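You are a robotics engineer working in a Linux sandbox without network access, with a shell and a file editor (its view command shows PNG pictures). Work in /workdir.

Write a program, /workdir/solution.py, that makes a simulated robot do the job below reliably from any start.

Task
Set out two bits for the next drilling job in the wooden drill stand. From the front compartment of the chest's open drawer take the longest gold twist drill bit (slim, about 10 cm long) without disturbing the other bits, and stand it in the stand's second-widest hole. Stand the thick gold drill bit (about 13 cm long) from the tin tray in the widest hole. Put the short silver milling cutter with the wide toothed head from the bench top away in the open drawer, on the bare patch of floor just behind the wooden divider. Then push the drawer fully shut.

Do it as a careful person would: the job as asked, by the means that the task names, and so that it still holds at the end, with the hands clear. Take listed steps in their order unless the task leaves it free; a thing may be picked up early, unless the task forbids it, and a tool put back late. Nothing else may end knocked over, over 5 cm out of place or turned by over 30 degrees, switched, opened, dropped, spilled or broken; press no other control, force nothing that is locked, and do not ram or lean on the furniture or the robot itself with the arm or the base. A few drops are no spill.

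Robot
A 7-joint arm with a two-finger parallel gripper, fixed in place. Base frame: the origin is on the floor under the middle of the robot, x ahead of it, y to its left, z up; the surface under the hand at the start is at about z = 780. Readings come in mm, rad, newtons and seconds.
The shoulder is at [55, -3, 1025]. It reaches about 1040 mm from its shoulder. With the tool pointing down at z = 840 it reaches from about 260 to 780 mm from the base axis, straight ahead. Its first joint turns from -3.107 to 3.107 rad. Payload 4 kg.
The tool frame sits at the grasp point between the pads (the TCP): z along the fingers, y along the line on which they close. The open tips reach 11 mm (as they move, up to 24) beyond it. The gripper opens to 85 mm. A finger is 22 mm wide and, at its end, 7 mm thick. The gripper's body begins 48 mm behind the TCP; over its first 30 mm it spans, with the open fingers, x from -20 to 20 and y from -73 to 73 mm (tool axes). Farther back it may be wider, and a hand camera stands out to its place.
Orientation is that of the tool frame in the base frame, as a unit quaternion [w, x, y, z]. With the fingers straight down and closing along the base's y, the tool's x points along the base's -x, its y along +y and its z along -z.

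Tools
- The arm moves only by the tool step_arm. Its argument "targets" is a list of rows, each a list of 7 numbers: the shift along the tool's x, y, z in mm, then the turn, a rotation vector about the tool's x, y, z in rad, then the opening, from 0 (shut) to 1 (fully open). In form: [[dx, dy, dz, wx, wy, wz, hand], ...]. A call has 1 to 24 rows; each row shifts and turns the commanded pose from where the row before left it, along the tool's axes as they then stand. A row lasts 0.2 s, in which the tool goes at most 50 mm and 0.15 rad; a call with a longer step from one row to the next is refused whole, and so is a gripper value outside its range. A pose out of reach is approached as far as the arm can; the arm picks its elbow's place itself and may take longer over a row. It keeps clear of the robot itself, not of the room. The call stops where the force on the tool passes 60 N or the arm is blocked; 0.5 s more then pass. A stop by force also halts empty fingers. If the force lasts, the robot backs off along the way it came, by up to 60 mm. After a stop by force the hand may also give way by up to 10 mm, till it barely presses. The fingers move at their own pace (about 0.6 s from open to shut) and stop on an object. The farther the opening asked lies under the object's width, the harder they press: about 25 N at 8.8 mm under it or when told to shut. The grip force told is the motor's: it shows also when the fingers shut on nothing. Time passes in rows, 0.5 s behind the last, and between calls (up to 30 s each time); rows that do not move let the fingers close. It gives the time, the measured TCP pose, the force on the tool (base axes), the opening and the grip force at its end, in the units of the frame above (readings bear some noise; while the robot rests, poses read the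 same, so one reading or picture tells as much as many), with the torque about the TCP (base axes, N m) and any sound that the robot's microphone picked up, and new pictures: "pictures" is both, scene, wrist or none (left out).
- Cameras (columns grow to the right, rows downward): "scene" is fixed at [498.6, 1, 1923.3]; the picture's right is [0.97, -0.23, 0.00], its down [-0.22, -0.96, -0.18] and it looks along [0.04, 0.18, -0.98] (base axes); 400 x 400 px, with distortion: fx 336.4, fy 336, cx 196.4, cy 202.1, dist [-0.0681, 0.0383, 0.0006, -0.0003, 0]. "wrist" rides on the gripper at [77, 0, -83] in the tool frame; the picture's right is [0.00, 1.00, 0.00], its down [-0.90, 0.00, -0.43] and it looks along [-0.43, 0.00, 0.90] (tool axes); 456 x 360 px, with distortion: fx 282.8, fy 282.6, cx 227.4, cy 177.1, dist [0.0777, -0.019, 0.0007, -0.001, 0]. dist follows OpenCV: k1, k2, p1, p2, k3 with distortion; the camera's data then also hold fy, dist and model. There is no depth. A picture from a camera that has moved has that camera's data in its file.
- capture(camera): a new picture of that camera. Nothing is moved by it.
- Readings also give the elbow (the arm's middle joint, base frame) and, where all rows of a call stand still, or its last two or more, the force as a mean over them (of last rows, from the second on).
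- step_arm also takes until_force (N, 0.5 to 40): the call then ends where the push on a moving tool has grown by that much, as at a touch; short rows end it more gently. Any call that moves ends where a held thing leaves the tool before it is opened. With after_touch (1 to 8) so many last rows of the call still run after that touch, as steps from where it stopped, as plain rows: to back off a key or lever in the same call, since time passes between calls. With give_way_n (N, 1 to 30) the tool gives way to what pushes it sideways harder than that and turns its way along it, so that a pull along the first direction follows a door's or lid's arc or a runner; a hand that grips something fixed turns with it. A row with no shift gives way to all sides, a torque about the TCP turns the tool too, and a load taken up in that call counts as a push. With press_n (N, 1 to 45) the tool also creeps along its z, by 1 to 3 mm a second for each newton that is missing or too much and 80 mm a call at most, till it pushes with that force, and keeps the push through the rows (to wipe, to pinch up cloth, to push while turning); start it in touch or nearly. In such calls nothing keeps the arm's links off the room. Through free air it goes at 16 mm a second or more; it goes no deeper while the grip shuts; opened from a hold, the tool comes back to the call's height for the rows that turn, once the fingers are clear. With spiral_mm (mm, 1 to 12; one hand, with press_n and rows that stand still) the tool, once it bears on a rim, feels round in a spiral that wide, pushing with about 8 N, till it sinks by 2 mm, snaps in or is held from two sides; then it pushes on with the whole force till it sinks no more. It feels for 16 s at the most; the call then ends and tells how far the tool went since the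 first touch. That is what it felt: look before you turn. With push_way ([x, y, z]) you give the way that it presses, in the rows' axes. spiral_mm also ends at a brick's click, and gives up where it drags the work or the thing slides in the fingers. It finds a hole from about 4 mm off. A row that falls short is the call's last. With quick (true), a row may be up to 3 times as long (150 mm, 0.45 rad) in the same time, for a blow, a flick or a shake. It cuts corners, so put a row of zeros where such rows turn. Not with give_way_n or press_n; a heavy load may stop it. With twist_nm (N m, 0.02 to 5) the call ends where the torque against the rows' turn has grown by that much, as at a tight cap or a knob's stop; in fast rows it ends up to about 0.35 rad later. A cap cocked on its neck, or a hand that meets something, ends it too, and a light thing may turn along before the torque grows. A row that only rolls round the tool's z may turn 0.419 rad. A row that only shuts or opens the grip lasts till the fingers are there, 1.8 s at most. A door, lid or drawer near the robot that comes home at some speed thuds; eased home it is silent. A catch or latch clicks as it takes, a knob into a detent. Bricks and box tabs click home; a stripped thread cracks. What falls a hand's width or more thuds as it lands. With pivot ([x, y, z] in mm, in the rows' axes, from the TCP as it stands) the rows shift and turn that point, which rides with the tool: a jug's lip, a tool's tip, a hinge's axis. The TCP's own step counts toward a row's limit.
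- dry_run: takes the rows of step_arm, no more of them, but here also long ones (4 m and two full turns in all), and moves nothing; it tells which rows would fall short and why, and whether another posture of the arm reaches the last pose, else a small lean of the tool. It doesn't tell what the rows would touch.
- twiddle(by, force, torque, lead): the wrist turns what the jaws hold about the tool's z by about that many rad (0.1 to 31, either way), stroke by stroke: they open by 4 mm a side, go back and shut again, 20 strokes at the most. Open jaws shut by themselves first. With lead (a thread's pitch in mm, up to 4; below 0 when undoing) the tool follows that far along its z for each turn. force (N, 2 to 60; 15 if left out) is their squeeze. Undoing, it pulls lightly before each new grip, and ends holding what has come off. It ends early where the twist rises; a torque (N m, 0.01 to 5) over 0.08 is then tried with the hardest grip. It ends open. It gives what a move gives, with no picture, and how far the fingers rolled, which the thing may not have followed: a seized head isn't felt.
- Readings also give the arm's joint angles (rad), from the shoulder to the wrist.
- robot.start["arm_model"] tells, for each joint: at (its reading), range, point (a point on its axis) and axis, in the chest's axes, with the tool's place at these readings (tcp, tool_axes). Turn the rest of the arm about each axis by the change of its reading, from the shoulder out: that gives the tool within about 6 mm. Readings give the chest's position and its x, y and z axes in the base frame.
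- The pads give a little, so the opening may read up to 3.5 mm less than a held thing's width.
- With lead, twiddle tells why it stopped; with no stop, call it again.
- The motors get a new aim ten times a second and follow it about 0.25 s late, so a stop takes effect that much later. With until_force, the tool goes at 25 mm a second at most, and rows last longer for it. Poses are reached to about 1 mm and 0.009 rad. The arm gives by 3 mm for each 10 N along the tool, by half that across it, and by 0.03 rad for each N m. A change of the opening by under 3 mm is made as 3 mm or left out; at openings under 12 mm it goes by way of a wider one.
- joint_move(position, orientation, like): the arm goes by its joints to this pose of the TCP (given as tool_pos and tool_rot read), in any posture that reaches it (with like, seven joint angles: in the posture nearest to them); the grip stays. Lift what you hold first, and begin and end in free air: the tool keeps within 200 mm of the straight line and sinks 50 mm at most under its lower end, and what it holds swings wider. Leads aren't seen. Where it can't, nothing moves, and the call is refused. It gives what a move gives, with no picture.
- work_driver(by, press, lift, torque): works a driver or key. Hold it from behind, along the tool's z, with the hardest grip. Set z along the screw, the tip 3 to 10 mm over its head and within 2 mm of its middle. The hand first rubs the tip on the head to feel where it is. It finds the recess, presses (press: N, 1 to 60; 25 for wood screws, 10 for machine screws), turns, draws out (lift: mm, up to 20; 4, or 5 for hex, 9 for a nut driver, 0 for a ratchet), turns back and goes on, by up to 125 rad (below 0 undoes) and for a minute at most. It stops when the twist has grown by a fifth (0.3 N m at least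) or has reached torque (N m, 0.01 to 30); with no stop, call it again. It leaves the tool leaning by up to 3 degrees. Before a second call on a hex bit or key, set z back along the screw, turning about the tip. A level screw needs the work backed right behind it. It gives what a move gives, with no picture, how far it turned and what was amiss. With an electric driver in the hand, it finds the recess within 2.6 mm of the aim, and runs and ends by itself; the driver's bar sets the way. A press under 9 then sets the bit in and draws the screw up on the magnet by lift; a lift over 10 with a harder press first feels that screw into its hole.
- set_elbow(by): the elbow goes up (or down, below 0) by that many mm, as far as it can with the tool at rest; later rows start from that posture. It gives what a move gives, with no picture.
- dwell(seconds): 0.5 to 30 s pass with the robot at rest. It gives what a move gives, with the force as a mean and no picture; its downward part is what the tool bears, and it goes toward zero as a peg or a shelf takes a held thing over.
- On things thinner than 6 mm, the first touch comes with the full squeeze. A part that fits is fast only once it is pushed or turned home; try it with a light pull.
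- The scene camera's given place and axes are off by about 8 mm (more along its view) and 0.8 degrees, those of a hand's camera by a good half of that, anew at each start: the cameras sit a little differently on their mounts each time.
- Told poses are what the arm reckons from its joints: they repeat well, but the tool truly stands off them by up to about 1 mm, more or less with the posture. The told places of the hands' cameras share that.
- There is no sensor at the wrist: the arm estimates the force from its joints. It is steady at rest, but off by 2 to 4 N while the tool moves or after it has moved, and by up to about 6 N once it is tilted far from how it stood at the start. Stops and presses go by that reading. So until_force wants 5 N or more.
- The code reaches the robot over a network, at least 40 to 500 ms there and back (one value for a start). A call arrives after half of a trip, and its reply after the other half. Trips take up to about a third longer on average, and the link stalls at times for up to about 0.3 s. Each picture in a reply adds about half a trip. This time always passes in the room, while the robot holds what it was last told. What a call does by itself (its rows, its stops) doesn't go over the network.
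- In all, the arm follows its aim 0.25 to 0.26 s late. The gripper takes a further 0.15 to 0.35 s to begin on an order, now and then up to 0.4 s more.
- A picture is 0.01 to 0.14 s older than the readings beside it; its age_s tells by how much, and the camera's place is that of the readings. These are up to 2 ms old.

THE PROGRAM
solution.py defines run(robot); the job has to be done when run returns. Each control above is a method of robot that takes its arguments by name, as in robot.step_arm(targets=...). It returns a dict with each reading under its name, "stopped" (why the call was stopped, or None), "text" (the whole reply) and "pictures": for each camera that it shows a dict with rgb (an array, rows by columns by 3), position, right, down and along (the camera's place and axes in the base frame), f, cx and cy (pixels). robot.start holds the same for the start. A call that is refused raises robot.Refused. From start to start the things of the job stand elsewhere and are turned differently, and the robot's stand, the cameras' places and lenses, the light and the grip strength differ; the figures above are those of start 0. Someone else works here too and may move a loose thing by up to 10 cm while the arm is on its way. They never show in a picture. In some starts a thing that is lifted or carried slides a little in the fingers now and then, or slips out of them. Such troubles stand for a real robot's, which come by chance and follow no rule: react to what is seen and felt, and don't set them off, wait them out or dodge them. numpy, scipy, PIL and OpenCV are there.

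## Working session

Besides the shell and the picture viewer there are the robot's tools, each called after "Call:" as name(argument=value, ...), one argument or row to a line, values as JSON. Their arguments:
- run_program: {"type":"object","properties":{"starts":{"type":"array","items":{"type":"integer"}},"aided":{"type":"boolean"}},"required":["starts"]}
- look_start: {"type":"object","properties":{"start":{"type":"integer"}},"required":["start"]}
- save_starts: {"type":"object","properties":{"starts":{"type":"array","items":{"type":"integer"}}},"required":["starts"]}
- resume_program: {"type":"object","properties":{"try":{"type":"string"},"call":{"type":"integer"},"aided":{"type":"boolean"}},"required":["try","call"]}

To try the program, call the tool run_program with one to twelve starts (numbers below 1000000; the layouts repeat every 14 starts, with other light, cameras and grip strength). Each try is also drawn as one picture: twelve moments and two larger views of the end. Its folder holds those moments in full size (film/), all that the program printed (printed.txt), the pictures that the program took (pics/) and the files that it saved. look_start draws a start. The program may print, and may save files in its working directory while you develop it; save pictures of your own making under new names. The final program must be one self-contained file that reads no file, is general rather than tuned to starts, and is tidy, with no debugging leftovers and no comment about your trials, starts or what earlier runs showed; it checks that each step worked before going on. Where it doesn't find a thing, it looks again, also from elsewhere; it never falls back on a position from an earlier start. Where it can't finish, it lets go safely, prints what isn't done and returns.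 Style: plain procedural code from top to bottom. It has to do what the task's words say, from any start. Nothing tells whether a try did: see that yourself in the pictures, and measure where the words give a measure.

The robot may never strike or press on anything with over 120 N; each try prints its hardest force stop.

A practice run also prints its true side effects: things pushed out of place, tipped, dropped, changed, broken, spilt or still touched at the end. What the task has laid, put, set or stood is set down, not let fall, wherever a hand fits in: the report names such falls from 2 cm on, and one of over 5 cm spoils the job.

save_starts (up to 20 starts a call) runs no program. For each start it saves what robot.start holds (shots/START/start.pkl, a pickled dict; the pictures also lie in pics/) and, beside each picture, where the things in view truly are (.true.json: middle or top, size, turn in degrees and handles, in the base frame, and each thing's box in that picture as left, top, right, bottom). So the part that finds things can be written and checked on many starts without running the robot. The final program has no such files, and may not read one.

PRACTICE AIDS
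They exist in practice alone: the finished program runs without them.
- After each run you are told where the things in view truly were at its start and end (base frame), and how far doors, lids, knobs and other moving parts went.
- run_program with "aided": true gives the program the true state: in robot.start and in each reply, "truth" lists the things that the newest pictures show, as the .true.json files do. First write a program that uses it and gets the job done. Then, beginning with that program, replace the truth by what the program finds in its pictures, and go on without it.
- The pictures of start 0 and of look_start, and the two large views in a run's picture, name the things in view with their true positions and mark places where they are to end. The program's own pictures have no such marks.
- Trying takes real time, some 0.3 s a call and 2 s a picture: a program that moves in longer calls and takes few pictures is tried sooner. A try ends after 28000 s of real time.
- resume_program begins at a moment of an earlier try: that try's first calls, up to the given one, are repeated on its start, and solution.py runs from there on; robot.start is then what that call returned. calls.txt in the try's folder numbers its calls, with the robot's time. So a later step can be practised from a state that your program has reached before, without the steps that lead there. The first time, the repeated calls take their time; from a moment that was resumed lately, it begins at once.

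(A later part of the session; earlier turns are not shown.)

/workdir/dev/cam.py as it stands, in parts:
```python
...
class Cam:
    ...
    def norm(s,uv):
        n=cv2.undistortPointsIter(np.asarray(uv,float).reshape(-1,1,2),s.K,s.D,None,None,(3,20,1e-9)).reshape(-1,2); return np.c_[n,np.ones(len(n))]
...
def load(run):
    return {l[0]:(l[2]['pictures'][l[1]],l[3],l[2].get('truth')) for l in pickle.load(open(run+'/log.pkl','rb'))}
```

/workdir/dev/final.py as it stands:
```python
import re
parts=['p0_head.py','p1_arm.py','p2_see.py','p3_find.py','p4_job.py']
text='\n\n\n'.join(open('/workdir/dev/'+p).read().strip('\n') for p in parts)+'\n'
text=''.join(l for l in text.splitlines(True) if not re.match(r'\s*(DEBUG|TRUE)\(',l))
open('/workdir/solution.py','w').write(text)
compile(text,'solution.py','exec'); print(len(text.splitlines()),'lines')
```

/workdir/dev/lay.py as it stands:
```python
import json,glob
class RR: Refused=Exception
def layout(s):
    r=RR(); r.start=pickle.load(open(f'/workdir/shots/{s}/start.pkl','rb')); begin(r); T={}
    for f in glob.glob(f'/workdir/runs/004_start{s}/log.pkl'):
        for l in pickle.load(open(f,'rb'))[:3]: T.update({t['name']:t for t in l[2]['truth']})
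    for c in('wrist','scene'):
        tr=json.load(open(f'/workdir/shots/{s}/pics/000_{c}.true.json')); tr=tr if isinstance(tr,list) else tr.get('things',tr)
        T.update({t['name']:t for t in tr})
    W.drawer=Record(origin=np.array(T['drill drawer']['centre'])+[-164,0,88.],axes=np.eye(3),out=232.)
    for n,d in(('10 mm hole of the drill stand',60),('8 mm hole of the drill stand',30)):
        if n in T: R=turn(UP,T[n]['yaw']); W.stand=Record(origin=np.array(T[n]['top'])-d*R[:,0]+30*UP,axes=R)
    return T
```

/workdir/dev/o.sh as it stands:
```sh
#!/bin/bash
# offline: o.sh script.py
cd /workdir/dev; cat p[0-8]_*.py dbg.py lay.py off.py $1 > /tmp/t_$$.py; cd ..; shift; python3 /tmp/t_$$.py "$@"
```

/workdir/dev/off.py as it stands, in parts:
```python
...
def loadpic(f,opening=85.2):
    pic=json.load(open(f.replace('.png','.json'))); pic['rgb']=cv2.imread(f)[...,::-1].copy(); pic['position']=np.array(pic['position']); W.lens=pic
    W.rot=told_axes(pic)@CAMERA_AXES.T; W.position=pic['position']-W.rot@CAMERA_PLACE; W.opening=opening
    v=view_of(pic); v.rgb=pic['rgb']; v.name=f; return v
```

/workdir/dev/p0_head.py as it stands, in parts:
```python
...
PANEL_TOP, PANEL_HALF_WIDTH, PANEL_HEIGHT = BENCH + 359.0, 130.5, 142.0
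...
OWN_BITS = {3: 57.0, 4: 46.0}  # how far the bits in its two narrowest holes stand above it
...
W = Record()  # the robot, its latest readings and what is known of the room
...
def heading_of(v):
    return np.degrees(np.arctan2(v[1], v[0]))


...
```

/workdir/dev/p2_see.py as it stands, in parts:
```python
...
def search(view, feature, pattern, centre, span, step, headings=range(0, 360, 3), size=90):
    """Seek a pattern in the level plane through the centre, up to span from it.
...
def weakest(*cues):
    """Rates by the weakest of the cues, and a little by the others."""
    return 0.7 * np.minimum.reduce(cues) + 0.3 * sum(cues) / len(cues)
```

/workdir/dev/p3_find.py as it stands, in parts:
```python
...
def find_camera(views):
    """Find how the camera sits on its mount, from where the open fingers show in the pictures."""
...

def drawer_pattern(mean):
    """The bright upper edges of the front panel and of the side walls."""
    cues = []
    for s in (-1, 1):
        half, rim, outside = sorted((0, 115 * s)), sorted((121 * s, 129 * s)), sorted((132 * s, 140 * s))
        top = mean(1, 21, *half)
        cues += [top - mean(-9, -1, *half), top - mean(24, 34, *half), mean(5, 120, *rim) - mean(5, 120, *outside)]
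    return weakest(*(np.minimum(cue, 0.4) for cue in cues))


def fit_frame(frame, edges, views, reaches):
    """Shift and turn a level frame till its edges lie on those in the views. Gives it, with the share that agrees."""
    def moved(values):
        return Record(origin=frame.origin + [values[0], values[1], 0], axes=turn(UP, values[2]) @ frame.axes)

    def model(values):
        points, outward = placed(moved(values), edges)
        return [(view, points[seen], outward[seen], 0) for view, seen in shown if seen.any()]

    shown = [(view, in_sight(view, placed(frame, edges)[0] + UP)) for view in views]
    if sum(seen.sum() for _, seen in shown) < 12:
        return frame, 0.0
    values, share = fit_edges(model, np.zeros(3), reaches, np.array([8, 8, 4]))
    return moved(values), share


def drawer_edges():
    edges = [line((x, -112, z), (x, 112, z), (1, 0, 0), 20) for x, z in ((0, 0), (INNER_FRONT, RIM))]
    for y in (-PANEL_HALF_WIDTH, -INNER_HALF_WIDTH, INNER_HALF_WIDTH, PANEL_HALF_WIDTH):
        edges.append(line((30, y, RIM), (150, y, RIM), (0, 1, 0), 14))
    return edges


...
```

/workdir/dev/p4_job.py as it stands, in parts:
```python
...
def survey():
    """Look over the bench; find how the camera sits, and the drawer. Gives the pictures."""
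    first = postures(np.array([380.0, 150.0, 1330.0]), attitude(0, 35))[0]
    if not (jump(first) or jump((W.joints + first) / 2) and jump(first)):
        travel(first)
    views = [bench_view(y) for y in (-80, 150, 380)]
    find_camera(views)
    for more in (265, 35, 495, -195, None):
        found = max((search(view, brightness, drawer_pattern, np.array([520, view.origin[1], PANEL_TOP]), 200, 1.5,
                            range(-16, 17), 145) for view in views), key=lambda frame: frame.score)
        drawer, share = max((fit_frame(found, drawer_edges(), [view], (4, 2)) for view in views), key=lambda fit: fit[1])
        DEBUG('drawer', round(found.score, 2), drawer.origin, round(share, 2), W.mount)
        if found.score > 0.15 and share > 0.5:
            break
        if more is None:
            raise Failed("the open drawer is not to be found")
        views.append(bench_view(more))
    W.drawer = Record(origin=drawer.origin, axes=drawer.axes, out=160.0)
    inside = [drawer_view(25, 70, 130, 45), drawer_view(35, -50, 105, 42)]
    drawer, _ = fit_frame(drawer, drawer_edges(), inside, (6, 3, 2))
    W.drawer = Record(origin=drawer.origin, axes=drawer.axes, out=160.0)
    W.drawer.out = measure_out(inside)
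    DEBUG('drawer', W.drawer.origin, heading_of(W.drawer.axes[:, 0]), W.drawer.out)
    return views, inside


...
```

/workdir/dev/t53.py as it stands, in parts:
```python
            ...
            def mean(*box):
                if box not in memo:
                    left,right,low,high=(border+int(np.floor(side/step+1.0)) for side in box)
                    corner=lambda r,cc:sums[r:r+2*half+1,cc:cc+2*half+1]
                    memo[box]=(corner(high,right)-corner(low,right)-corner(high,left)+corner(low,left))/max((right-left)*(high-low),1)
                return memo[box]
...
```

View /workdir/dev/tmp.png

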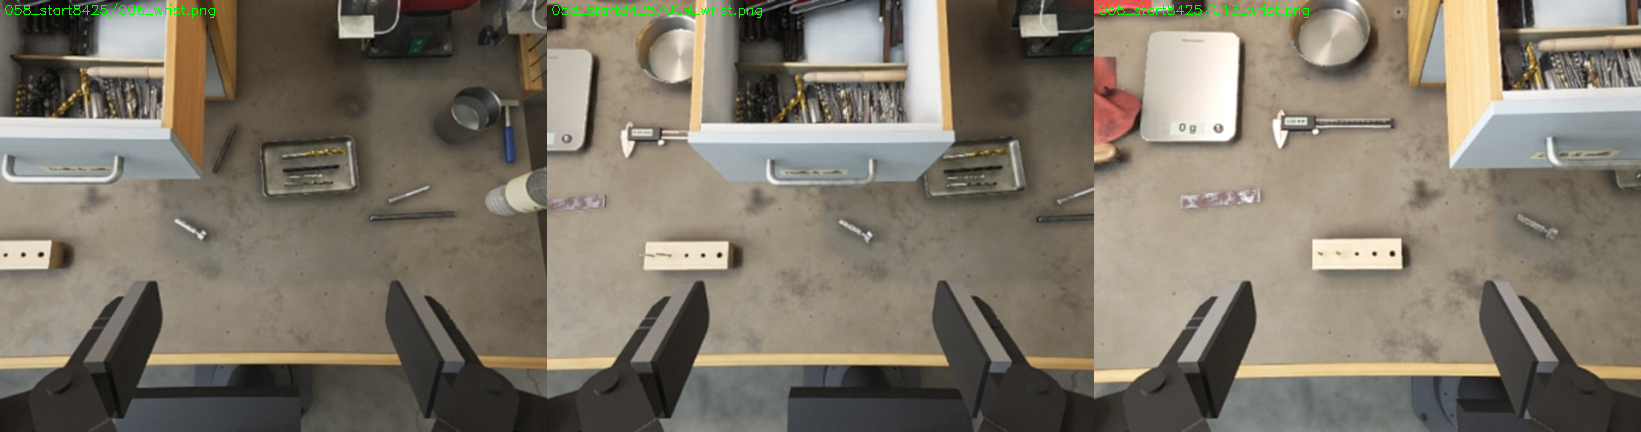

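```bash
cd /workdir; python3 - <<'EOF'
p='dev/p3_find.py'; s=open(p).read()
a=s.index('def drawer_pattern'); b=s.index('def fit_frame')
s=s[:a]+'''def drawer_pattern(mean):
    """The even, bright upper edge of the front panel with the darker inside behind it, and the rims of the side walls."""
    cues, rims = [], []
    for s in (-1, 1):
        half, rim, outside = sorted((0, 115 * s)), sorted((121 * s, 129 * s)), sorted((132 * s, 140 * s))
        before, top, behind = (mean(*band, *half) for band in ((-9, -1), (1, 21), (24, 34)))
        cues += [top - behind, 2 * top - before - behind]
        rims.append(mean(5, 120, *rim) - mean(5, 120, *outside))
    pieces = [mean(1, 21, y, y + 38) for y in range(-114, 114, 38)]
    return weakest(*np.minimum([*cues, sum(rims) / 2], 0.6)) - 0.6 * np.ptp(pieces, axis=0)


'''+s[b:]
open(p,'w').write(s)
p='dev/p4_job.py'; s=open(p).read()
s=s.replace("if found.score > 0.15 and share > 0.5:","if found.score > 0.18 and share > 0.5:")
open(p,'w').write(s)
EOF
cat > dev/t54.py <<'EOF'
import os,sys,re
runs={}
for run in sorted(glob.glob('/workdir/runs/0[2-5]*_start*')):
    n=int(os.path.basename(run)[:3])
    if len(glob.glob(run+'/pics/*_wrist.png'))>=7 and n>=29 and n not in(39,51,52,53,54,57): runs[int(run.split('start')[1])]=run
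D=pickle.load(open(f'/tmp/tops{sys.argv[1]}.pkl','rb'))
for s,run in sorted(runs.items())[int(sys.argv[1])::2]:
    W.drawer=None; W.held=None; W.standing=dict(OWN_BITS)
    fs=sorted(glob.glob(run+'/pics/*_wrist.png'))
    views=[loadpic(f) for f in fs[1:4]]; find_camera(views)
    found = max((search(view, brightness, drawer_pattern, np.array([520, view.origin[1], PANEL_TOP]), 200, 1.5,
                            range(-16, 17), 145) for view in views), key=lambda frame: frame.score)
    drawer, share = max((fit_frame(found, drawer_edges(), [view], (4, 2)) for view in views), key=lambda fit: fit[1])
    _,o,hd,sh=D[s]
    print(s,'%.2f %.2f(%.2f) found %.1f %.0f fit %.1f %.1f'%(found.score,share,sh,np.linalg.norm(found.origin-o),heading_of(found.axes[:,0]),np.linalg.norm(drawer.origin-o),heading_of(drawer.axes[:,0])),flush=True)
EOF
time (dev/o.sh t54.py 0 > /tmp/a0.txt & dev/o.sh t54.py 1 > /tmp/a1.txt; wait); cat /tmp/a0.txt /tmp/a1.txt | sort -n | awk '{printf "%s | ", $0} NR%3==0{print ""}'
```

```text
0 0.51 0.93(0.89) found 2.5 1 fit 0.1 0.0 | 1 0.43 0.84(1.00) found 6.7 1 fit 3.4 0.7 | 2 0.50 0.88(0.94) found 3.0 2 fit 0.1 -0.1 | 
3 0.48 0.98(0.98) found 2.8 1 fit 0.0 0.1 | 4 0.55 1.00(1.00) found 1.1 1 fit 0.0 -0.1 | 5 0.50 0.98(0.98) found 0.7 0 fit 0.0 0.2 | 
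6 0.35 0.82(0.82) found 2.7 0 fit 0.1 -0.2 | 7 0.46 0.83(0.84) found 3.0 0 fit 0.0 0.2 | 8 0.49 0.88(0.90) found 2.7 1 fit 0.1 0.0 | 
9 0.51 1.00(1.00) found 2.6 0 fit 0.0 0.3 | 10 0.41 0.89(0.92) found 2.7 0 fit 0.0 -0.1 | 11 0.50 0.90(0.93) found 2.6 1 fit 0.1 -0.0 | 
12 0.51 0.90(0.89) found 1.6 1 fit 0.0 0.0 | 13 0.52 0.84(0.84) found 0.9 -1 fit 0.0 -0.2 | 100 0.54 0.87(0.87) found 1.4 0 fit 0.0 0.0 | 
101 0.51 1.00(1.00) found 3.5 1 fit 0.0 -0.1 | 102 0.53 1.00(1.00) found 2.4 1 fit 0.1 -0.2 | 103 0.50 1.00(1.00) found 1.0 0 fit 0.0 0.1 | 
104 0.45 0.92(0.92) found 2.6 1 fit 0.0 0.1 | 105 0.43 0.80(0.80) found 3.7 1 fit 0.0 -0.4 | 106 0.49 0.93(0.93) found 2.0 1 fit 0.1 0.0 | 
107 0.48 0.79(0.96) found 5.1 1 fit 0.9 -0.5 | 108 0.38 0.97(0.97) found 2.7 0 fit 0.0 0.1 | 200 0.54 0.98(0.96) found 4.1 1 fit 0.0 0.0 | 
201 0.47 1.00(1.00) found 5.4 2 fit 0.0 0.1 | 202 0.46 0.89(0.89) found 1.4 0 fit 0.0 -0.2 | 203 0.46 0.90(0.92) found 3.6 0 fit 2.4 -0.1 | 
204 0.52 0.86(0.89) found 3.6 1 fit 1.0 0.3 | 205 0.45 0.88(0.91) found 4.6 2 fit 0.0 0.1 | 206 0.37 0.93(0.93) found 3.3 0 fit 0.6 0.2 | 
207 0.47 0.83(0.96) found 6.0 0 fit 3.3 0.1 | 208 0.46 0.85(0.88) found 3.4 0 fit 0.0 0.0 | 209 0.48 0.86(0.95) found 5.4 2 fit 0.1 0.2 | 
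210 0.53 0.92(0.94) found 2.4 2 fit 0.1 -0.1 | 211 0.50 1.00(1.00) found 2.9 1 fit 0.0 -0.1 | 212 0.51 0.96(0.96) found 2.4 0 fit 0.0 -0.1 | 
213 0.49 0.76(0.79) found 6.0 1 fit 0.0 -0.4 | 216 0.46 0.82(1.00) found 2.5 2 fit 2.7 -0.2 | 220 0.41 0.95(0.95) found 2.9 1 fit 0.0 -0.0 | 
308 0.51 0.95(0.95) found 1.9 1 fit 0.1 -0.0 | 309 0.46 0.95(0.95) found 2.9 0 fit 0.0 -0.1 | 310 0.49 0.81(0.81) found 2.7 0 fit 0.0 0.2 | 
311 0.52 0.96(1.00) found 5.1 2 fit 0.1 -0.0 | 312 0.52 0.86(1.00) found 4.2 2 fit 0.9 -0.0 | 313 0.54 1.00(1.00) found 4.0 2 fit 0.0 0.2 | 
314 0.45 0.82(0.82) found 3.1 1 fit 0.1 -0.2 | 315 0.48 0.84(0.84) found 5.9 0 fit 6.9 -0.7 | 316 0.48 0.93(0.89) found 3.9 0 fit 0.1 0.3 | 
317 0.47 1.00(1.00) found 4.5 2 fit 0.0 0.1 | 320 0.49 0.90(0.84) found 4.4 0 fit 4.1 -0.5 | 321 0.51 0.91(0.89) found 3.7 1 fit 0.0 -0.1 | 
4200 0.53 0.90(0.86) found 2.2 1 fit 0.0 0.0 | 4201 0.51 0.95(0.95) found 1.8 0 fit 0.0 0.0 | 4202 0.42 0.69(0.71) found 3.7 0 fit 0.0 0.1 | 
4203 0.56 1.00(1.00) found 4.5 1 fit 0.0 -0.1 | 4204 0.53 0.98(1.00) found 1.9 1 fit 0.0 -0.1 | 4205 0.45 1.00(1.00) found 3.6 1 fit 0.0 -0.2 | 
4206 0.47 1.00(1.00) found 2.0 1 fit 0.0 0.1 | 4207 0.42 0.80(0.80) found 3.5 1 fit 0.0 -0.3 | 4210 0.35 0.93(0.95) found 1.7 0 fit 0.0 -0.1 | 
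4211 0.47 0.91(0.97) found 2.9 0 fit 0.1 -0.2 | 4212 0.47 0.96(1.00) found 4.0 0 fit 0.0 0.2 | 4213 0.54 0.91(0.88) found 4.6 1 fit 0.0 0.3 | 
5600 0.50 0.89(0.89) found 1.7 1 fit 0.0 0.1 | 5601 0.54 0.98(0.98) found 3.7 2 fit 0.0 -0.0 | 5602 0.51 0.98(1.00) found 3.8 2 fit 0.0 0.2 | 
5603 0.47 0.85(0.84) found 0.2 -1 fit 0.0 -0.1 | 5604 0.53 0.88(0.98) found 2.4 2 fit 0.0 -0.2 | 5605 0.51 1.00(1.00) found 2.0 1 fit 0.0 -0.2 | 
5606 0.48 0.95(0.92) found 2.0 0 fit 0.0 0.1 | 5607 0.44 0.95(1.00) found 2.3 1 fit 0.0 -0.0 | 5608 0.46 1.00(1.00) found 3.5 0 fit 0.0 -0.1 | 
5609 0.49 0.72(0.72) found 5.2 2 fit 0.1 -0.3 | 5610 0.36 0.95(0.95) found 3.6 -1 fit 0.0 -0.1 | 5611 0.47 0.97(0.93) found 4.3 1 fit 0.1 0.0 | 
7002 0.42 0.96(0.96) found 2.2 0 fit 0.0 0.3 | 7004 0.51 0.96(0.96) found 1.7 0 fit 0.0 0.1 | 7020 0.45 0.97(1.00) found 3.1 1 fit 0.1 0.1 | 
7021 0.48 1.00(1.00) found 5.0 -1 fit 0.0 -0.2 | 7034 0.41 0.90(0.90) found 1.6 0 fit 0.1 -0.1 | 7058 0.50 0.83(1.00) found 4.3 2 fit 1.7 -0.0 | 
7061 0.48 1.00(1.00) found 2.3 1 fit 0.0 -0.2 | 7064 0.49 0.95(0.97) found 2.5 1 fit 0.0 -0.2 | 7068 0.49 0.97(0.97) found 0.9 1 fit 0.0 -0.4 | 
8412 0.53 0.96(0.96) found 1.5 1 fit 0.0 0.0 | 8413 0.54 0.94(0.93) found 1.8 0 fit 0.0 -0.1 | 8414 0.50 1.00(1.00) found 1.5 1 fit 0.0 -0.2 | 
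8415 0.29 0.75(0.71) found 3.6 1 fit 0.0 -0.1 | 8416 0.50 0.88(0.86) found 3.0 1 fit 0.0 -0.0 | 8417 0.47 0.91(0.89) found 4.2 1 fit 0.0 0.1 | 
8418 0.51 1.00(1.00) found 3.4 2 fit 0.0 -0.1 | 8419 0.50 1.00(1.00) found 2.7 -1 fit 0.0 -0.3 | 8420 0.44 0.79(0.80) found 2.9 0 fit 0.0 0.0 | 
8421 0.48 0.90(0.92) found 2.1 1 fit 0.0 -0.0 | 8422 0.46 0.86(0.85) found 3.1 2 fit 0.0 0.1 | 8425 0.49 0.86(0.94) found 6.2 2 fit 2.9 0.0 | 
real	0m33.588s
user	1m2.298s
sys	0m3.788s
```

```bash
cd /workdir; cat > dev/t55.py <<'EOF'
import os,sys,re
runs={}
for run in sorted(glob.glob('/workdir/runs/0[2-5]*_start*')):
    n=int(os.path.basename(run)[:3])
    if len(glob.glob(run+'/pics/*_wrist.png'))>=7 and n>=29 and n not in(39,51,52,53,54,57): runs[int(run.split('start')[1])]=run
D=pickle.load(open(f'/tmp/tops{sys.argv[1]}.pkl','rb'))
def old(mean):
    cues = []
    for s in (-1, 1):
        half, rim, outside = sorted((0, 115 * s)), sorted((121 * s, 129 * s)), sorted((132 * s, 140 * s))
        top = mean(1, 21, *half)
        cues += [top - mean(-9, -1, *half), top - mean(24, 34, *half), mean(5, 120, *rim) - mean(5, 120, *outside)]
    return weakest(*(np.minimum(cue, 0.4) for cue in cues))
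def new(mean,f=lambda c:weakest(*np.minimum(c,0.6)),x1=21):
    cues, rims = [], []
    for s in (-1, 1):
        half, rim, outside = sorted((0, 115 * s)), sorted((121 * s, 129 * s)), sorted((132 * s, 140 * s))
        before, top, behind = (mean(*band, *half) for band in ((-9, -1), (1, 21), (24, 34)))
        cues += [top - behind, 2 * top - before - behind]
        rims.append(mean(5, 120, *rim) - mean(5, 120, *outside))
    pieces = [mean(1, x1, y, y + 38) for y in range(-114, 114, 38)]
    return f([*cues, sum(rims) / 2]) - 0.6 * np.ptp(pieces, axis=0)
from functools import partial as pt
P={'old':old,'new':new,'nocap':pt(new,f=lambda c:weakest(*c)),'nocap17':pt(new,f=lambda c:weakest(*c),x1=16),'tanh':pt(new,f=lambda c:weakest(*np.tanh(c)),x1=16),'sum':lambda m:new(m)+old(m)}
R={}
for s,run in sorted(runs.items())[int(sys.argv[1])::2]:
    W.drawer=None; W.held=None; W.standing=dict(OWN_BITS)
    fs=sorted(glob.glob(run+'/pics/*_wrist.png'))
    views=[loadpic(f) for f in fs[1:4]]; find_camera(views)
    inside=[v for v in (loadpic(f) for f in fs[4:9]) if v.origin[2]<1300 and abs(v.origin[0]-380)>20][:2]
    _,o,hd,sh=D[s]
    for k,pat in P.items():
        W.drawer=None
        found = max((search(view, brightness, pat, np.array([520, view.origin[1], PANEL_TOP]), 200, 1.5, range(-4, 5), 145) for view in views), key=lambda frame: frame.score)
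        drawer, share = max((fit_frame(found, drawer_edges(), [view], (4, 2)) for view in views), key=lambda fit: fit[1])
        d2,s2=drawer,0
        if inside:
            W.drawer = Record(origin=drawer.origin, axes=drawer.axes, out=160.0)
            d2,s2=fit_frame(drawer, drawer_edges(), inside, (6, 3, 2))
        R.setdefault(k,[]).append((s,found.score,*(found.origin-o)[:2],heading_of(found.axes[:,0]),np.linalg.norm(drawer.origin-o),share,*d2.origin[:2],s2))
pickle.dump(R,open(f'/tmp/r{sys.argv[1]}.pkl','wb'))
EOF
time (dev/o.sh t55.py 0 & dev/o.sh t55.py 1; wait); cat > dev/rr2.py <<'EOF'
import pickle,numpy as np
np.set_printoptions(precision=2,suppress=True,linewidth=200)
a,b=(pickle.load(open(f'/tmp/r{i}.pkl','rb')) for i in (0,1))
O=np.array(a['old']+b['old'])
for k in a:
    R=np.array(a[k]+b[k]); ok=(np.hypot(R[:,2],R[:,3])<15)
    dd=np.hypot(*(R[:,7:9]-O[:,7:9]).T)
    print(k,'bad',R[~ok,0],'score min %.2f'%R[ok,1].min(),'bias',R[ok,2:5].mean(0),'sd',R[ok,2:5].std(0),'fit>1:',int((R[ok,5]>1).sum()),'share',R[ok,6].mean().round(3),'final differs',[(int(r[0]),round(float(d),1),round(float(r[9]-o[9]),2)) for r,d,o in zip(R,dd,O) if d>0.7])
EOF
python3 dev/rr2.py
```

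```text
old bad [8415.] score min 0.16 bias [-2.44 -1.23 -0.27] sd [1.64 1.79 0.99] fit>1: 20 share 0.914 final differs []
new bad [] score min 0.29 bias [-2.3   0.19  0.76] sd [1.46 1.96 0.81] fit>1: 9 share 0.914 final differs [(8415, 94.5, 0.0)]
nocap bad [] score min 0.29 bias [-1.4   0.53  0.26] sd [1.16 1.64 0.65] fit>1: 8 share 0.923 final differs [(8415, 94.5, 0.0)]
nocap17 bad [] score min 0.30 bias [-1.45  0.13  0.76] sd [1.11 1.73 0.59] fit>1: 8 share 0.922 final differs [(8415, 94.4, 0.0)]
tanh bad [] score min 0.28 bias [-1.53  0.02  0.86] sd [1.22 1.8  0.62] fit>1: 9 share 0.923 final differs [(8415, 94.4, 0.0)]
sum bad [] score min 0.35 bias [-1.96 -0.85  0.48] sd [1.34 1.41 0.69] fit>1: 7 share 0.921 final differs [(8415, 94.5, 0.0)]
real	1m47.117s
user	3m20.445s
sys	0m9.212s
```

```bash
cd /workdir; sed -i 's/return weakest(\*np.minimum(\[\*cues, sum(rims) \/ 2\], 0.6)) - 0.6/return weakest(*cues, sum(rims) \/ 2) - 0.6/' dev/p3_find.py; grep -n "sum(rims)" dev/p3_find.py; dev/build.sh p0_head.py p1_arm.py p2_see.py p3_find.py p4_job.py dbg.py; tail -3 solution.py
```

```text
76:    return weakest(*cues, sum(rims) / 2) - 0.6 * np.ptp(pieces, axis=0)
1741 ../solution.py
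    finally:
        pickle.dump(LOG,open('log.pkl','wb')); sys.stdout.close(); sys.stdout=out
        print(''.join(l for l in open('debug.txt') if not l.startswith(' '))[-400:])
```

Call:
run_program(
  starts=[8415,8422],
  aided=true,
)

```text
start 8415: the program ran to its end; ended at 275 s after 125 calls; force stops 0; side effects: none; picture: runs/059_start8415/film.png
truly, at the start (base frame, mm): 8 mm hole of the drill stand top [380.0, 525.0, 790.0], turned 53.0 degrees; used 10 mm twist drill bit middle [584.0, -62.0, 789.0], turned -84.0 degrees; 10 mm hole of the drill stand top [398.0, 549.0, 790.0], turned 53.0 degrees; T-slot mill middle [371.0, 196.0, 788.0], turned 75.0 degrees; drill drawer back compartment top [672.0, 222.0, 1005.0], turned -90.0 degrees; drill drawer middle [639.0, 250.0, 1051.0], slid to 232.0 (shut 0.0, open 285.0); centre drill middle [599.0, 150.0, 1007.0], turned 5.0 degrees; spotting drill middle [567.0, 187.0, 1009.0], turned -1.0 degrees; wooden cap middle [618.0, 162.0, 1017.0], turned 34.0 degrees; countersink middle [600.0, 175.0, 1007.0], turned 7.0 degrees; stub drill bit middle [560.0, 212.0, 1013.0], turned 7.0 degrees; centre drill middle [586.0, 196.0, 1008.0], turned 2.0 degrees; lid middle [485.0, -425.0, 990.0], turned -70.0 degrees; corner rounding mill middle [568.0, 259.0, 1012.0], turned 11.0 degrees; left eye shield middle [754.0, -123.0, 995.0], turned to -0.0 degrees (shut 0.0, open 95.0); used 6.5 mm twist drill bit middle [522.0, -50.0, 787.0], turned -88.0 degrees
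truly, at the end (base frame, mm): 6.8 mm twist drill bit middle [380.0, 525.0, 837.0], turned 67.0 degrees; 8 mm hole of the drill stand top [380.0, 523.0, 790.0], turned 53.0 degrees; used 10 mm twist drill bit middle [398.0, 547.0, 856.0], turned 55.0 degrees; 10 mm hole of the drill stand top [397.0, 547.0, 790.0], turned 53.0 degrees; drill drawer middle [871.0, 250.0, 1051.0], slid to 0.0 (shut 0.0, open 285.0); hand tool drawer middle [871.0, 250.0, 1198.0], slid to 0.0 (shut 0.0, open 285.0); ear defenders middle [900.0, 250.0, 1346.0], turned -75.0 degrees; odds and ends drawer middle [869.0, 250.0, 874.0], slid to 0.0 (shut 0.0, open 285.0); centre punch middle [600.0, 120.0, 785.0], turned -22.0 degrees; left eye shield middle [754.0, -123.0, 995.0], turned to -0.0 degrees (shut 0.0, open 95.0)
truly, parts that move: drill drawer slides from 0 (shut) to 285 (open) mm: 232 at the start, -0 to 232 on the way, 0 at the end; left eye shield turns from 0 (shut) to 95 (open) degrees: -0 at the start, -0 to -0 on the way, -0 at the end; caliper slider slides from 0 (shut) to 140 (open) mm: 0 at the start, 0 to 0 on the way, 0 at the end; parts scale tare button slides from 0 (shut) to 2 (open) mm: -0 at the start, -0 to -0 on the way, -0 at the end; left tool rest slides from 0 (shut) to 14 (open) mm: 0 at the start, 0 to 0 on the way, 0 at the end; left tool rest knob turns from 0 (shut) to 90 (open) degrees: 0 at the start, 0 to 0 on the way, 0 at the end; hand tool drawer slides from 0 (shut) to 285 (open) mm: 0 at the start, 0 to 0 on the way, 0 at the end; odds and ends drawer slides from 0 (shut) to 285 (open) mm: 0 at the start, 0 to 0 on the way, 0 at the end
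Done.

start 8422: the program ran to its end; ended at 255 s after 122 calls; force stops 0; side effects: none; picture: runs/059_start8422/film.png
truly, at the start (base frame, mm): 6.8 mm twist drill bit middle [606.0, 211.0, 1015.0], turned -42.0 degrees; 8 mm hole of the drill stand top [418.0, 384.0, 790.0], turned -150.0 degrees; used 10 mm twist drill bit middle [634.0, -162.0, 789.0], turned -84.0 degrees; 10 mm hole of the drill stand top [392.0, 369.0, 790.0], turned -150.0 degrees; T-slot mill middle [422.0, 94.0, 788.0], turned 25.0 degrees; drill drawer middle [689.0, 150.0, 1051.0], slid to 232.0 (shut 0.0, open 285.0); 4.5 mm twist drill bit middle [618.0, 266.0, 1007.0], turned 1.0 degrees; 5.5 mm twist drill bit middle [619.0, 250.0, 1008.0], turned 4.0 degrees; 9 mm twist drill bit middle [623.0, 239.0, 1015.0], turned -22.0 degrees; 5.5 mm twist drill bit middle [620.0, 228.0, 1008.0], turned 9.0 degrees; corner rounding mill middle [618.0, 159.0, 1012.0], turned 11.0 degrees; end mill middle [630.0, 175.0, 1010.0], turned 10.0 degrees; centre drill middle [647.0, 210.0, 1010.0], turned 11.0 degrees; 5 mm twist drill bit middle [470.0, 414.0, 833.0], turned 158.0 degrees; 4 mm twist drill bit middle [496.0, 429.0, 827.0], turned 29.0 degrees; drill stand middle [444.0, 399.0, 800.0], turned -150.0 degrees
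truly, at the end (base frame, mm): 8 mm hole of the drill stand top [421.0, 389.0, 790.0], turned -151.0 degrees; used 10 mm twist drill bit middle [395.0, 375.0, 856.0], turned -154.0 degrees; 10 mm hole of the drill stand top [395.0, 375.0, 790.0], turned -151.0 degrees; drill drawer middle [921.0, 150.0, 1051.0], slid to 0.0 (shut 0.0, open 285.0); hand tool drawer middle [921.0, 150.0, 1198.0], slid to 0.0 (shut 0.0, open 285.0); ear defenders middle [950.0, 150.0, 1346.0], turned -75.0 degrees; odds and ends drawer middle [919.0, 150.0, 874.0], slid to 0.0 (shut 0.0, open 285.0); centre punch middle [650.0, 20.0, 785.0], turned -22.0 degrees; left eye shield middle [804.0, -223.0, 995.0], turned to -0.0 degrees (shut 0.0, open 95.0); digital caliper middle [670.0, 445.0, 784.0], turned -90.0 degrees
truly, parts that move: drill drawer slides from 0 (shut) to 285 (open) mm: 232 at the start, -0 to 232 on the way, 0 at the end; parts scale tare button slides from 0 (shut) to 2 (open) mm: -0 at the start, -0 to -0 on the way, -0 at the end; caliper slider slides from 0 (shut) to 140 (open) mm: 0 at the start, 0 to 0 on the way, 0 at the end; left eye shield turns from 0 (shut) to 95 (open) degrees: -0 at the start, -0 to -0 on the way, -0 at the end; left tool rest slides from 0 (shut) to 14 (open) mm: 0 at the start, 0 to 0 on the way, 0 at the end; left tool rest knob turns from 0 (shut) to 90 (open) degrees: 0 at the start, 0 to 0 on the way, 0 at the end; grinder switch turns from -7 (shut) to 7 (open) degrees: -7 at the start, -7 to -7 on the way, -7 at the end; hand tool drawer slides from 0 (shut) to 285 (open) mm: 0 at the start, 0 to 0 on the way, 0 at the end
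Done.
```

```bash
cd /workdir; cut -c1-170 runs/059_start8415/debug.txt; echo; grep -n "lay\|laid\|failed\|grip\|covered\|patch" runs/059_start8422/debug.txt | cut -c1-220; echo; cat runs/058_start8422/printed.txt; tail -45 runs/058_start8422/calls.txt | cut -c1-200
```

```text
   24 drawer 0.29 [ 471.32  250.67 1139.  ] 0.76 [ 7.6  -0.73 -4.64  0.21 -0.09 -0.19]
   32 drawer [ 471.19  249.68 1139.  ] -0.03 233.0
   32 stand 0.35 [360.2  499.69 820.  ] 53.1 1.0
   32 patch 167.0 -85.0 15.0 41.0 0.27
   32 recognise slim gold bit 0.65 [ 553.93  310.51 1015.  ]
   32    gold 6.5 [-1.  14.3]
   32    shank [(0.65, 2.58), (0.55, 1.18)]
   35 plan {'slide': 0, 'about': 0, 'lean': -10, 'side': 10, 'shift': array([ -0.01, -30.  ,   0.  ]), 'unlean': 10, 'cost': np.float64(5.60013126414313)} 13 [ 0.46  0.58
   41 recognise slim gold bit 0.63 [ 553.11  312.6  1015.  ]
   41    gold 6.25 [ 0.  20.3]
   41    shank [(0.63, 1.39), (0.55, 0.88)]
   49 fit 2 [ 0.68 -0.57 -1.51  1.18 -1.4   4.46] 0.77
   53 last look 0.75 [-3.    0.6   0.07] -0.0
   53 fit 1 [-0.27  0.54  0.   -0.74  0.    3.66] 0.72
   53 true [556.0, 311.0, 1015.0] -42.0 in found frame [2.85 0.76 1.45] -0.43
   57 grip [-0.84 -0.08  0.85] 6.8
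   71 hold [284.5 170.5] [11.46  1.62 -0.  ] [ 0.02 -0.01 -0.01  0.03] 11.4
   71 stand 0.44 [359.67 500.06 820.  ] 53.3 1.0
   71 standing -20 -15.0 13 [ 1.55  1.09  0.    1.06  1.22  1.73 -2.21]
   80 hole [0.14 1.8 ] 4.12 1.0 1.11 [-0.5  2. ]
   82 butt -1.0 2.39 0.0 0.0
   86 hold [284.5  169.5  306.44] [11.71  2.35  0.17] [-0.49 -0.06  0.05  0.25  0.43] 11.4
   86 hold [284.5  170.48 306.44] [11.9   2.11  0.21] [-0.38 -0.17  0.02  0.3   0.59] 11.4
   86 top -0.65 0.71
   90 hole [ 0.23 -0.21] 4.08 1.0 1.09 [0. 0.]
   92 over 0 [ 0.24 -0.14  4.18]
   96 entered [ 0.58  1.03 -1.82] [-0.38 -4.14 -6.85] None
   99 depth 0.0 30.04 [-4.4 -1.   7.7]
  106 stands 20 1.0
  106 recognise thick gold bit 0.49 [ 586.38 -106.15  787.  ]
  106    gold 8.75 [ 0. -4.]
  106    shank [(0.49, 0.25), (0.47, 1.52)]
  108 plan {'slide': 0, 'about': 0, 'lean': -10, 'side': 0, 'shift': array([0., 0., 0.]), 'unlean': 12, 'cost': np.float64(0.36)} 20 [-0.09  0.56  0.    1.33  0.04  1.24 
  120 recognise thick gold bit 0.72 [ 586.33 -105.65  787.  ]
  120    gold 8.5 [0. 2.]
  120    shank [(0.72, 0.58), (0.71, 2.38)]
  128 fit 2 [ 1.62  0.12  0.4   0.05 -0.63  4.64] 0.9
  131 last look 0.58 [-5.4   0.6   0.06] -0.0
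  131 fit 1 [-0.92  0.57  0.    0.22 -0.    4.58] 0.68
  131 true [584.0, -62.0, 789.0] -84.0 in found frame [2.17 1.55 1.58] -0.27
  135 touched [0.43 0.14 0.34]
  137 grip [0.23 0.14 0.84] 10.1
  156 hold [264.5  89.5] [11.05  0.94 -0.08] [ 0.19 -0.11 -0.11  0.21] 10.63
  156 stand 0.3 [358.98 496.91 820.  ] 53.0 0.93
  156 standing -20 15.0 4 [ 1.52  1.13  0.    0.94  1.26  1.74 -2.13]
  165 hole [-0.12  1.31] 5.12 1.0 0.99 [-1.5  2. ]
  167 butt 3.25 1.66 0.0 0.0
  171 hold [264.5   24.5  318.61] [ 4.21 13.52  3.63] [-8.51  8.34  0.02  5.19 -8.62] 10.63
  171 hold [264.5   89.29 318.61] [ 9.43  0.63 -0.07] [ 0.74 -0.55 -0.08 -0.1   0.63] 10.63
  171 top -0.95 1.13
  176 hole [ 0.37 -0.14] 5.08 1.0 0.91 [-0.5  0.5]
  179 over 1 [ 0.07 -0.48  4.08]
  183 entered [-0.92 -2.45  0.08] [ 0.48  2.21 -6.38] None
  186 depth 0.0 30.22 [-2.6 -0.4  3.8]
  193 stands 20 1.0
  198 recognise milling cutter 0.46 [369.71 197.11 788.  ]
  200 plan {'slide': 0, 'about': 0, 'lean': 0, 'side': 0, 'shift': array([-40.  ,   0.02,   0.  ]), 'unlean': 0, 'cost': np.float64(0.4001750188575061)} 18 [ 0.63  0.15  
  206 recognise milling cutter 0.32 [369.43 193.   788.  ]
  210 last look 0.39 [-4.91  1.46  0.  ] 4.0
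  210 true [371.0, 196.0, 788.0] 75.0 in found frame [ 3.34 -0.57  0.  ] 3.0
  213 touched [ 0.51  0.2  -4.44]
  216 grip [ 0.11  0.2  -3.34] 12.1
  220 lay {'slide': 0, 'about': 0, 'lean': np.float64(-0.0), 'side': -21, 'shift': array([-70.  ,   0.03,   0.  ]), 'unlean': 0, 'cost': np.float64(3.8503062830006356)} 5
  233 laid [-0.16 -0.49 -1.15]
  245 covered 78
  247 push -15 14.01 [ 1.16  0.08  0.    1.76  0.76  1.27 -1.65]
  263 pushed 217.0 False 210.28 [-18.   -2.2   3.4] [ 1.14  0.49  0.58  1.55  0.93  0.71 -1.56]
  272 pushed 248.0 True 231.52 [-10.6  -0.1   3.8] [ 1.14  0.54  0.62  1.54  0.97  0.67 -1.62]
Done.

4:   32 patch 168.0 -84.0 13.0 41.0 0.23
16:   53 grip [ 0.02 -0.33  0.97] 6.7
42:  126 grip [ 0.45 -0.03  0.69] 9.9
62:  198 grip [ 0.15 -0.24 -1.76] 11.9
63:  202 lay {'slide': 0, 'about': 0, 'lean': np.float64(-0.0), 'side': -21, 'shift': array([-70. ,  -0.2,   0. ]), 'unlean': 0, 'cost': np.float64(3.8519594703174556)} 5 [0.25 0.45 0.   0.86 0.09 1.48 1.33] 90.16
64:  215 laid [-0.45  0.64 -0.27]
65:  228 covered 77

A try failed because the milling cutter did not come down as expected.
Done.
89 172.7 s step_arm
90 174.2 s step_arm
91 175.8 s step_arm
92 176.9 s step_arm
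93 178.7 s step_arm
94 182.7 s step_arm
95 183.8 s step_arm
96 186.3 s step_arm
97 188.7 s step_arm
98 189.8 s step_arm
99 192.8 s step_arm
100 193.9 s step_arm
101 195.1 s step_arm
102 196.9 s step_arm
103 197.7 s step_arm
104 199.2 s step_arm
105 200.6 s step_arm
106 202.9 s step_arm
107 209.7 s step_arm
108 211.1 s set_elbow
109 213.7 s step_arm
110 216.0 s step_arm
111 217.2 s step_arm
112 218.4 s step_arm
113 219.1 s step_arm
114 222.2 s step_arm
115 225.3 s step_arm
116 226.2 s set_elbow
117 229.6 s step_arm
118 232.1 s step_arm
119 232.8 s step_arm
120 234.4 s step_arm
121 235.8 s step_arm
122 238.9 s step_arm
123 242.1 s step_arm
124 242.9 s set_elbow
125 244.1 s step_arm
126 245.8 s step_arm
127 248.8 s step_arm
128 249.9 s step_arm
129 255.3 s step_arm
130 260.6 s step_arm
131 265.9 s step_arm
132 269.2 s step_arm
133 271.0 s step_arm
```

View /workdir/runs/059_start8415/film.png

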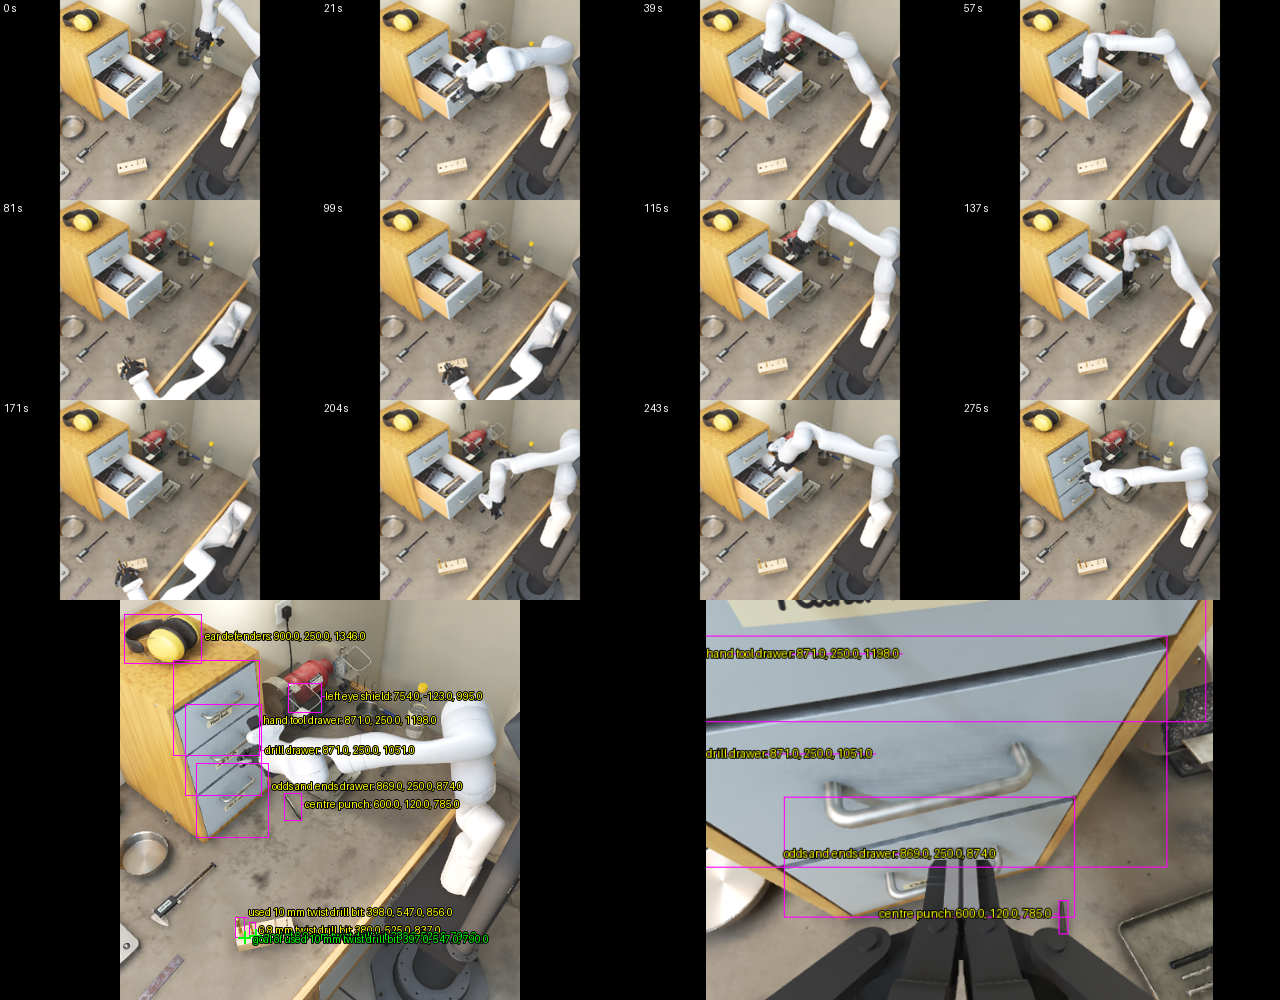

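```bash
cd /workdir; cat > solution.py <<'EOF'
def run(robot):
    s=robot.start
    print(s['text'][:700])
    r=robot.dwell(seconds=1.0); print(r['tool_pos'],r['ft_force'],r['opening'])
EOF
cat dev/p1_arm.py | sed -n 1,363p | grep -n "def move" -A22 | head -90
```

```text
290:def move_through(poses, speed=200.0, **options):
291-    """Go straight from pose to pose. Tells whether a touch or a stop ended the move."""
292-    rows, places, here, axes = [], [], W.position, W.rot
293-    for position, rot in poses:
294-        shift, swing = position - here, rotation_vector(axes.T @ rot)
295-        count = int(np.ceil(max(np.linalg.norm(shift) / (0.2 * speed), np.linalg.norm(swing) / 0.13, 1)))
296-        for i in range(count):
297-            turned = axes @ Rotation.from_rotvec(swing * i / count).as_matrix()
298-            rows.append([*(turned.T @ shift / count).tolist(), *(swing / count).tolist(), W.hand])
299-            places.append(here + shift * (i + 1) / count)
300-        here, axes = position, rot
301-    for i in range(0, len(rows), 24):
302-        note(W.robot.step_arm(targets=rows[i:i + 24], **options))
303-        if W.held is not None and not holding(W.held.kind):
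304-            raise Failed(f"the {W.held.kind.name} slipped out")
305-        if W.stopped:
306-            return True
307-        if np.linalg.norm(W.position - places[i:i + 24][-1]) > 20:
308-            raise NoRoom("the arm did not reach its pose")
309-    return False
310-
311-
312:def move(position, rot=None, speed=200.0, **options):
313-    return move_through([(position, W.rot if rot is None else rot)], speed, **options)
314-
315-
316-def glide_through(poses, speed=200.0):
317-    """A move through free air, which has to arrive."""
318-    if move_through(poses, speed) or np.linalg.norm(W.position - poses[-1][0]) > 4 and move_through(poses[-1:], speed):
319-        raise Failed(f"the arm was {W.stopped}")
320-
321-
322-def glide(position, rot=None, speed=200.0):
323-    glide_through([(position, W.rot if rot is None else rot)], speed)
324-
325-
326-def jump(joints):
327-    """Go to a posture by the joints. Tells whether the arm found a way."""
328-    tcp, tool, _, _ = forward(joints)
329-    x, y, z, w = Rotation.from_matrix(tool[0]).as_quat().tolist()
330-    try:
331-        reply = W.robot.joint_move(position=(tcp[0] - W.offset).tolist(), orientation=[w, x, y, z], like=joints.tolist())
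332-    except W.robot.Refused:
333-        return False
334-    return not note(reply)["stopped"]
```

Call:
resume_program(
  try="058_start8422",
  call=111,
  aided=true,
)

```text
start 8422: the program ran to its end; ended at 219 s after 1 calls; force stops 0; side effects: drill drawer is still touched; t slot mill is still touched; picture: runs/060_start8422/film.png
truly, at the start (base frame, mm): 6.8 mm twist drill bit middle [606.0, 211.0, 1015.0], turned -42.0 degrees; 8 mm hole of the drill stand top [418.0, 384.0, 790.0], turned -150.0 degrees; used 10 mm twist drill bit middle [634.0, -162.0, 789.0], turned -84.0 degrees; 10 mm hole of the drill stand top [392.0, 369.0, 790.0], turned -150.0 degrees; T-slot mill middle [422.0, 94.0, 788.0], turned 25.0 degrees; drill drawer middle [689.0, 150.0, 1051.0], slid to 232.0 (shut 0.0, open 285.0); 4.5 mm twist drill bit middle [618.0, 266.0, 1007.0], turned 1.0 degrees; 5.5 mm twist drill bit middle [619.0, 250.0, 1008.0], turned 4.0 degrees; 9 mm twist drill bit middle [623.0, 239.0, 1015.0], turned -22.0 degrees; 5.5 mm twist drill bit middle [620.0, 228.0, 1008.0], turned 9.0 degrees; corner rounding mill middle [618.0, 159.0, 1012.0], turned 11.0 degrees; end mill middle [630.0, 175.0, 1010.0], turned 10.0 degrees; centre drill middle [647.0, 210.0, 1010.0], turned 11.0 degrees; 5 mm twist drill bit middle [470.0, 414.0, 833.0], turned 158.0 degrees; 4 mm twist drill bit middle [496.0, 429.0, 827.0], turned 29.0 degrees; drill stand middle [444.0, 399.0, 800.0], turned -150.0 degrees
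truly, at the end (base frame, mm): 6.8 mm twist drill bit middle [419.0, 390.0, 837.0], turned 111.0 degrees; 8 mm hole of the drill stand top [420.0, 389.0, 790.0], turned -151.0 degrees; used 10 mm twist drill bit middle [394.0, 374.0, 856.0], turned -157.0 degrees; 10 mm hole of the drill stand top [394.0, 374.0, 790.0], turned -151.0 degrees; T-slot mill middle [719.0, 120.0, 1015.0], turned 91.0 degrees; drill drawer back compartment top [722.0, 122.0, 1005.0], turned -90.0 degrees; drill drawer middle [689.0, 150.0, 1051.0], slid to 232.0 (shut 0.0, open 285.0); wooden tube middle [668.0, 128.0, 1016.0], turned 32.0 degrees; roughing end mill middle [738.0, 179.0, 1010.0], turned 1.0 degrees; 3 mm twist drill bit middle [644.0, 130.0, 1006.0], turned 9.0 degrees; 7 mm twist drill bit middle [788.0, 111.0, 1033.0], turned -75.0 degrees; rusty lathe tool bit middle [747.0, 54.0, 1009.0], turned -3.0 degrees; transfer punch middle [639.0, 113.0, 1007.0], turned 10.0 degrees; reamer middle [637.0, 130.0, 1009.0], turned 15.0 degrees; reamer middle [637.0, 126.0, 1007.0], turned 8.0 degrees; 3.5 mm twist drill bit middle [636.0, 122.0, 1007.0], turned 8.0 degrees
truly, parts that move: drill drawer slides from 0 (shut) to 285 (open) mm: 232 at the start, 232 to 232 on the way, 232 at the end; parts scale tare button slides from 0 (shut) to 2 (open) mm: -0 at the start, -0 to -0 on the way, -0 at the end; caliper slider slides from 0 (shut) to 140 (open) mm: 0 at the start, 0 to 0 on the way, 0 at the end; left eye shield turns from 0 (shut) to 95 (open) degrees: -0 at the start, -0 to -0 on the way, -0 at the end; left tool rest slides from 0 (shut) to 14 (open) mm: 0 at the start, 0 to 0 on the way, 0 at the end; left tool rest knob turns from 0 (shut) to 90 (open) degrees: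 0 at the start, 0 to 0 on the way, 0 at the end; grinder switch turns from -7 (shut) to 7 (open) degrees: -7 at the start, -7 to -7 on the way, -7 at the end
time: 217.2
tool_pos: [712.7, 119.4, 1030.7]
tool_rot: [0.132, 0.695, 0.695, 0.129]
ft_force: [-3.2, -0.9, 5.1]
mean force: [-3.1, -0.88, 5.15]
wrist_torque: [0.14, -0.21, 0.08]
opening: 11.9
gripper_force: 35.4
joint angles: [0.447, 0.634, 0.454, 1.126, -0.244, 1.066, 1.529]
elbow: [288.9, 102.9, 1362.1]
joints allow a turn about the tool's z of: [5.061, -1.92]
chest position: [-0.2, -0.1, 1025.0]
chest axes: [[1.0, 0.0, 0.0002], [0.0, 1.0, 0.0], [-0.0002, 0.0, 1.0]]
[712.7, 119.4, 1030.7] [-3.2, -1.0, 5.2] 11.9
```

```bash
cd /workdir; cat > solution.py <<'EOF'
def run(robot):
    s=robot.start
    print(repr(s['stopped'])); print(s['text'][:900])
EOF
sed -n 1,60p dev/p1_arm.py | grep -n "def note" -A25; grep -n "def note" -A22 dev/p1_arm.py
```

```text
253:def note(reply):
254-    """Keep the readings. The camera's place is the finer record of the pose, so it is preferred."""
255-    w, x, y, z = reply["tool_rot"]
256-    W.rot = Rotation.from_quat([x, y, z, w]).as_matrix()
257-    W.position = np.array(reply["tool_pos"]) + W.offset
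258-    W.joints, W.opening = np.array(reply["joint angles"]), reply["opening"]
259-    W.force, W.stopped = np.array(reply["ft_force"]), reply["stopped"]
260-    picture = (reply.get("pictures") or {}).get("wrist")
261-    if picture is not None:
262-        W.rot = told_axes(picture) @ CAMERA_AXES.T
263-        W.position = picture["position"] - W.rot @ CAMERA_PLACE
264-        W.offset += 0.3 * (W.position - reply["tool_pos"] - W.offset)
265-    return reply
266-
267-
268-def told_axes(picture):
269-    return Rotation.from_matrix(np.array([picture["right"], picture["down"], picture["along"]]).T).as_matrix()
270-
271-
272-def still_rows(count):
273-    return [[0.0] * 6 + [W.hand]] * count
274-
275-
```

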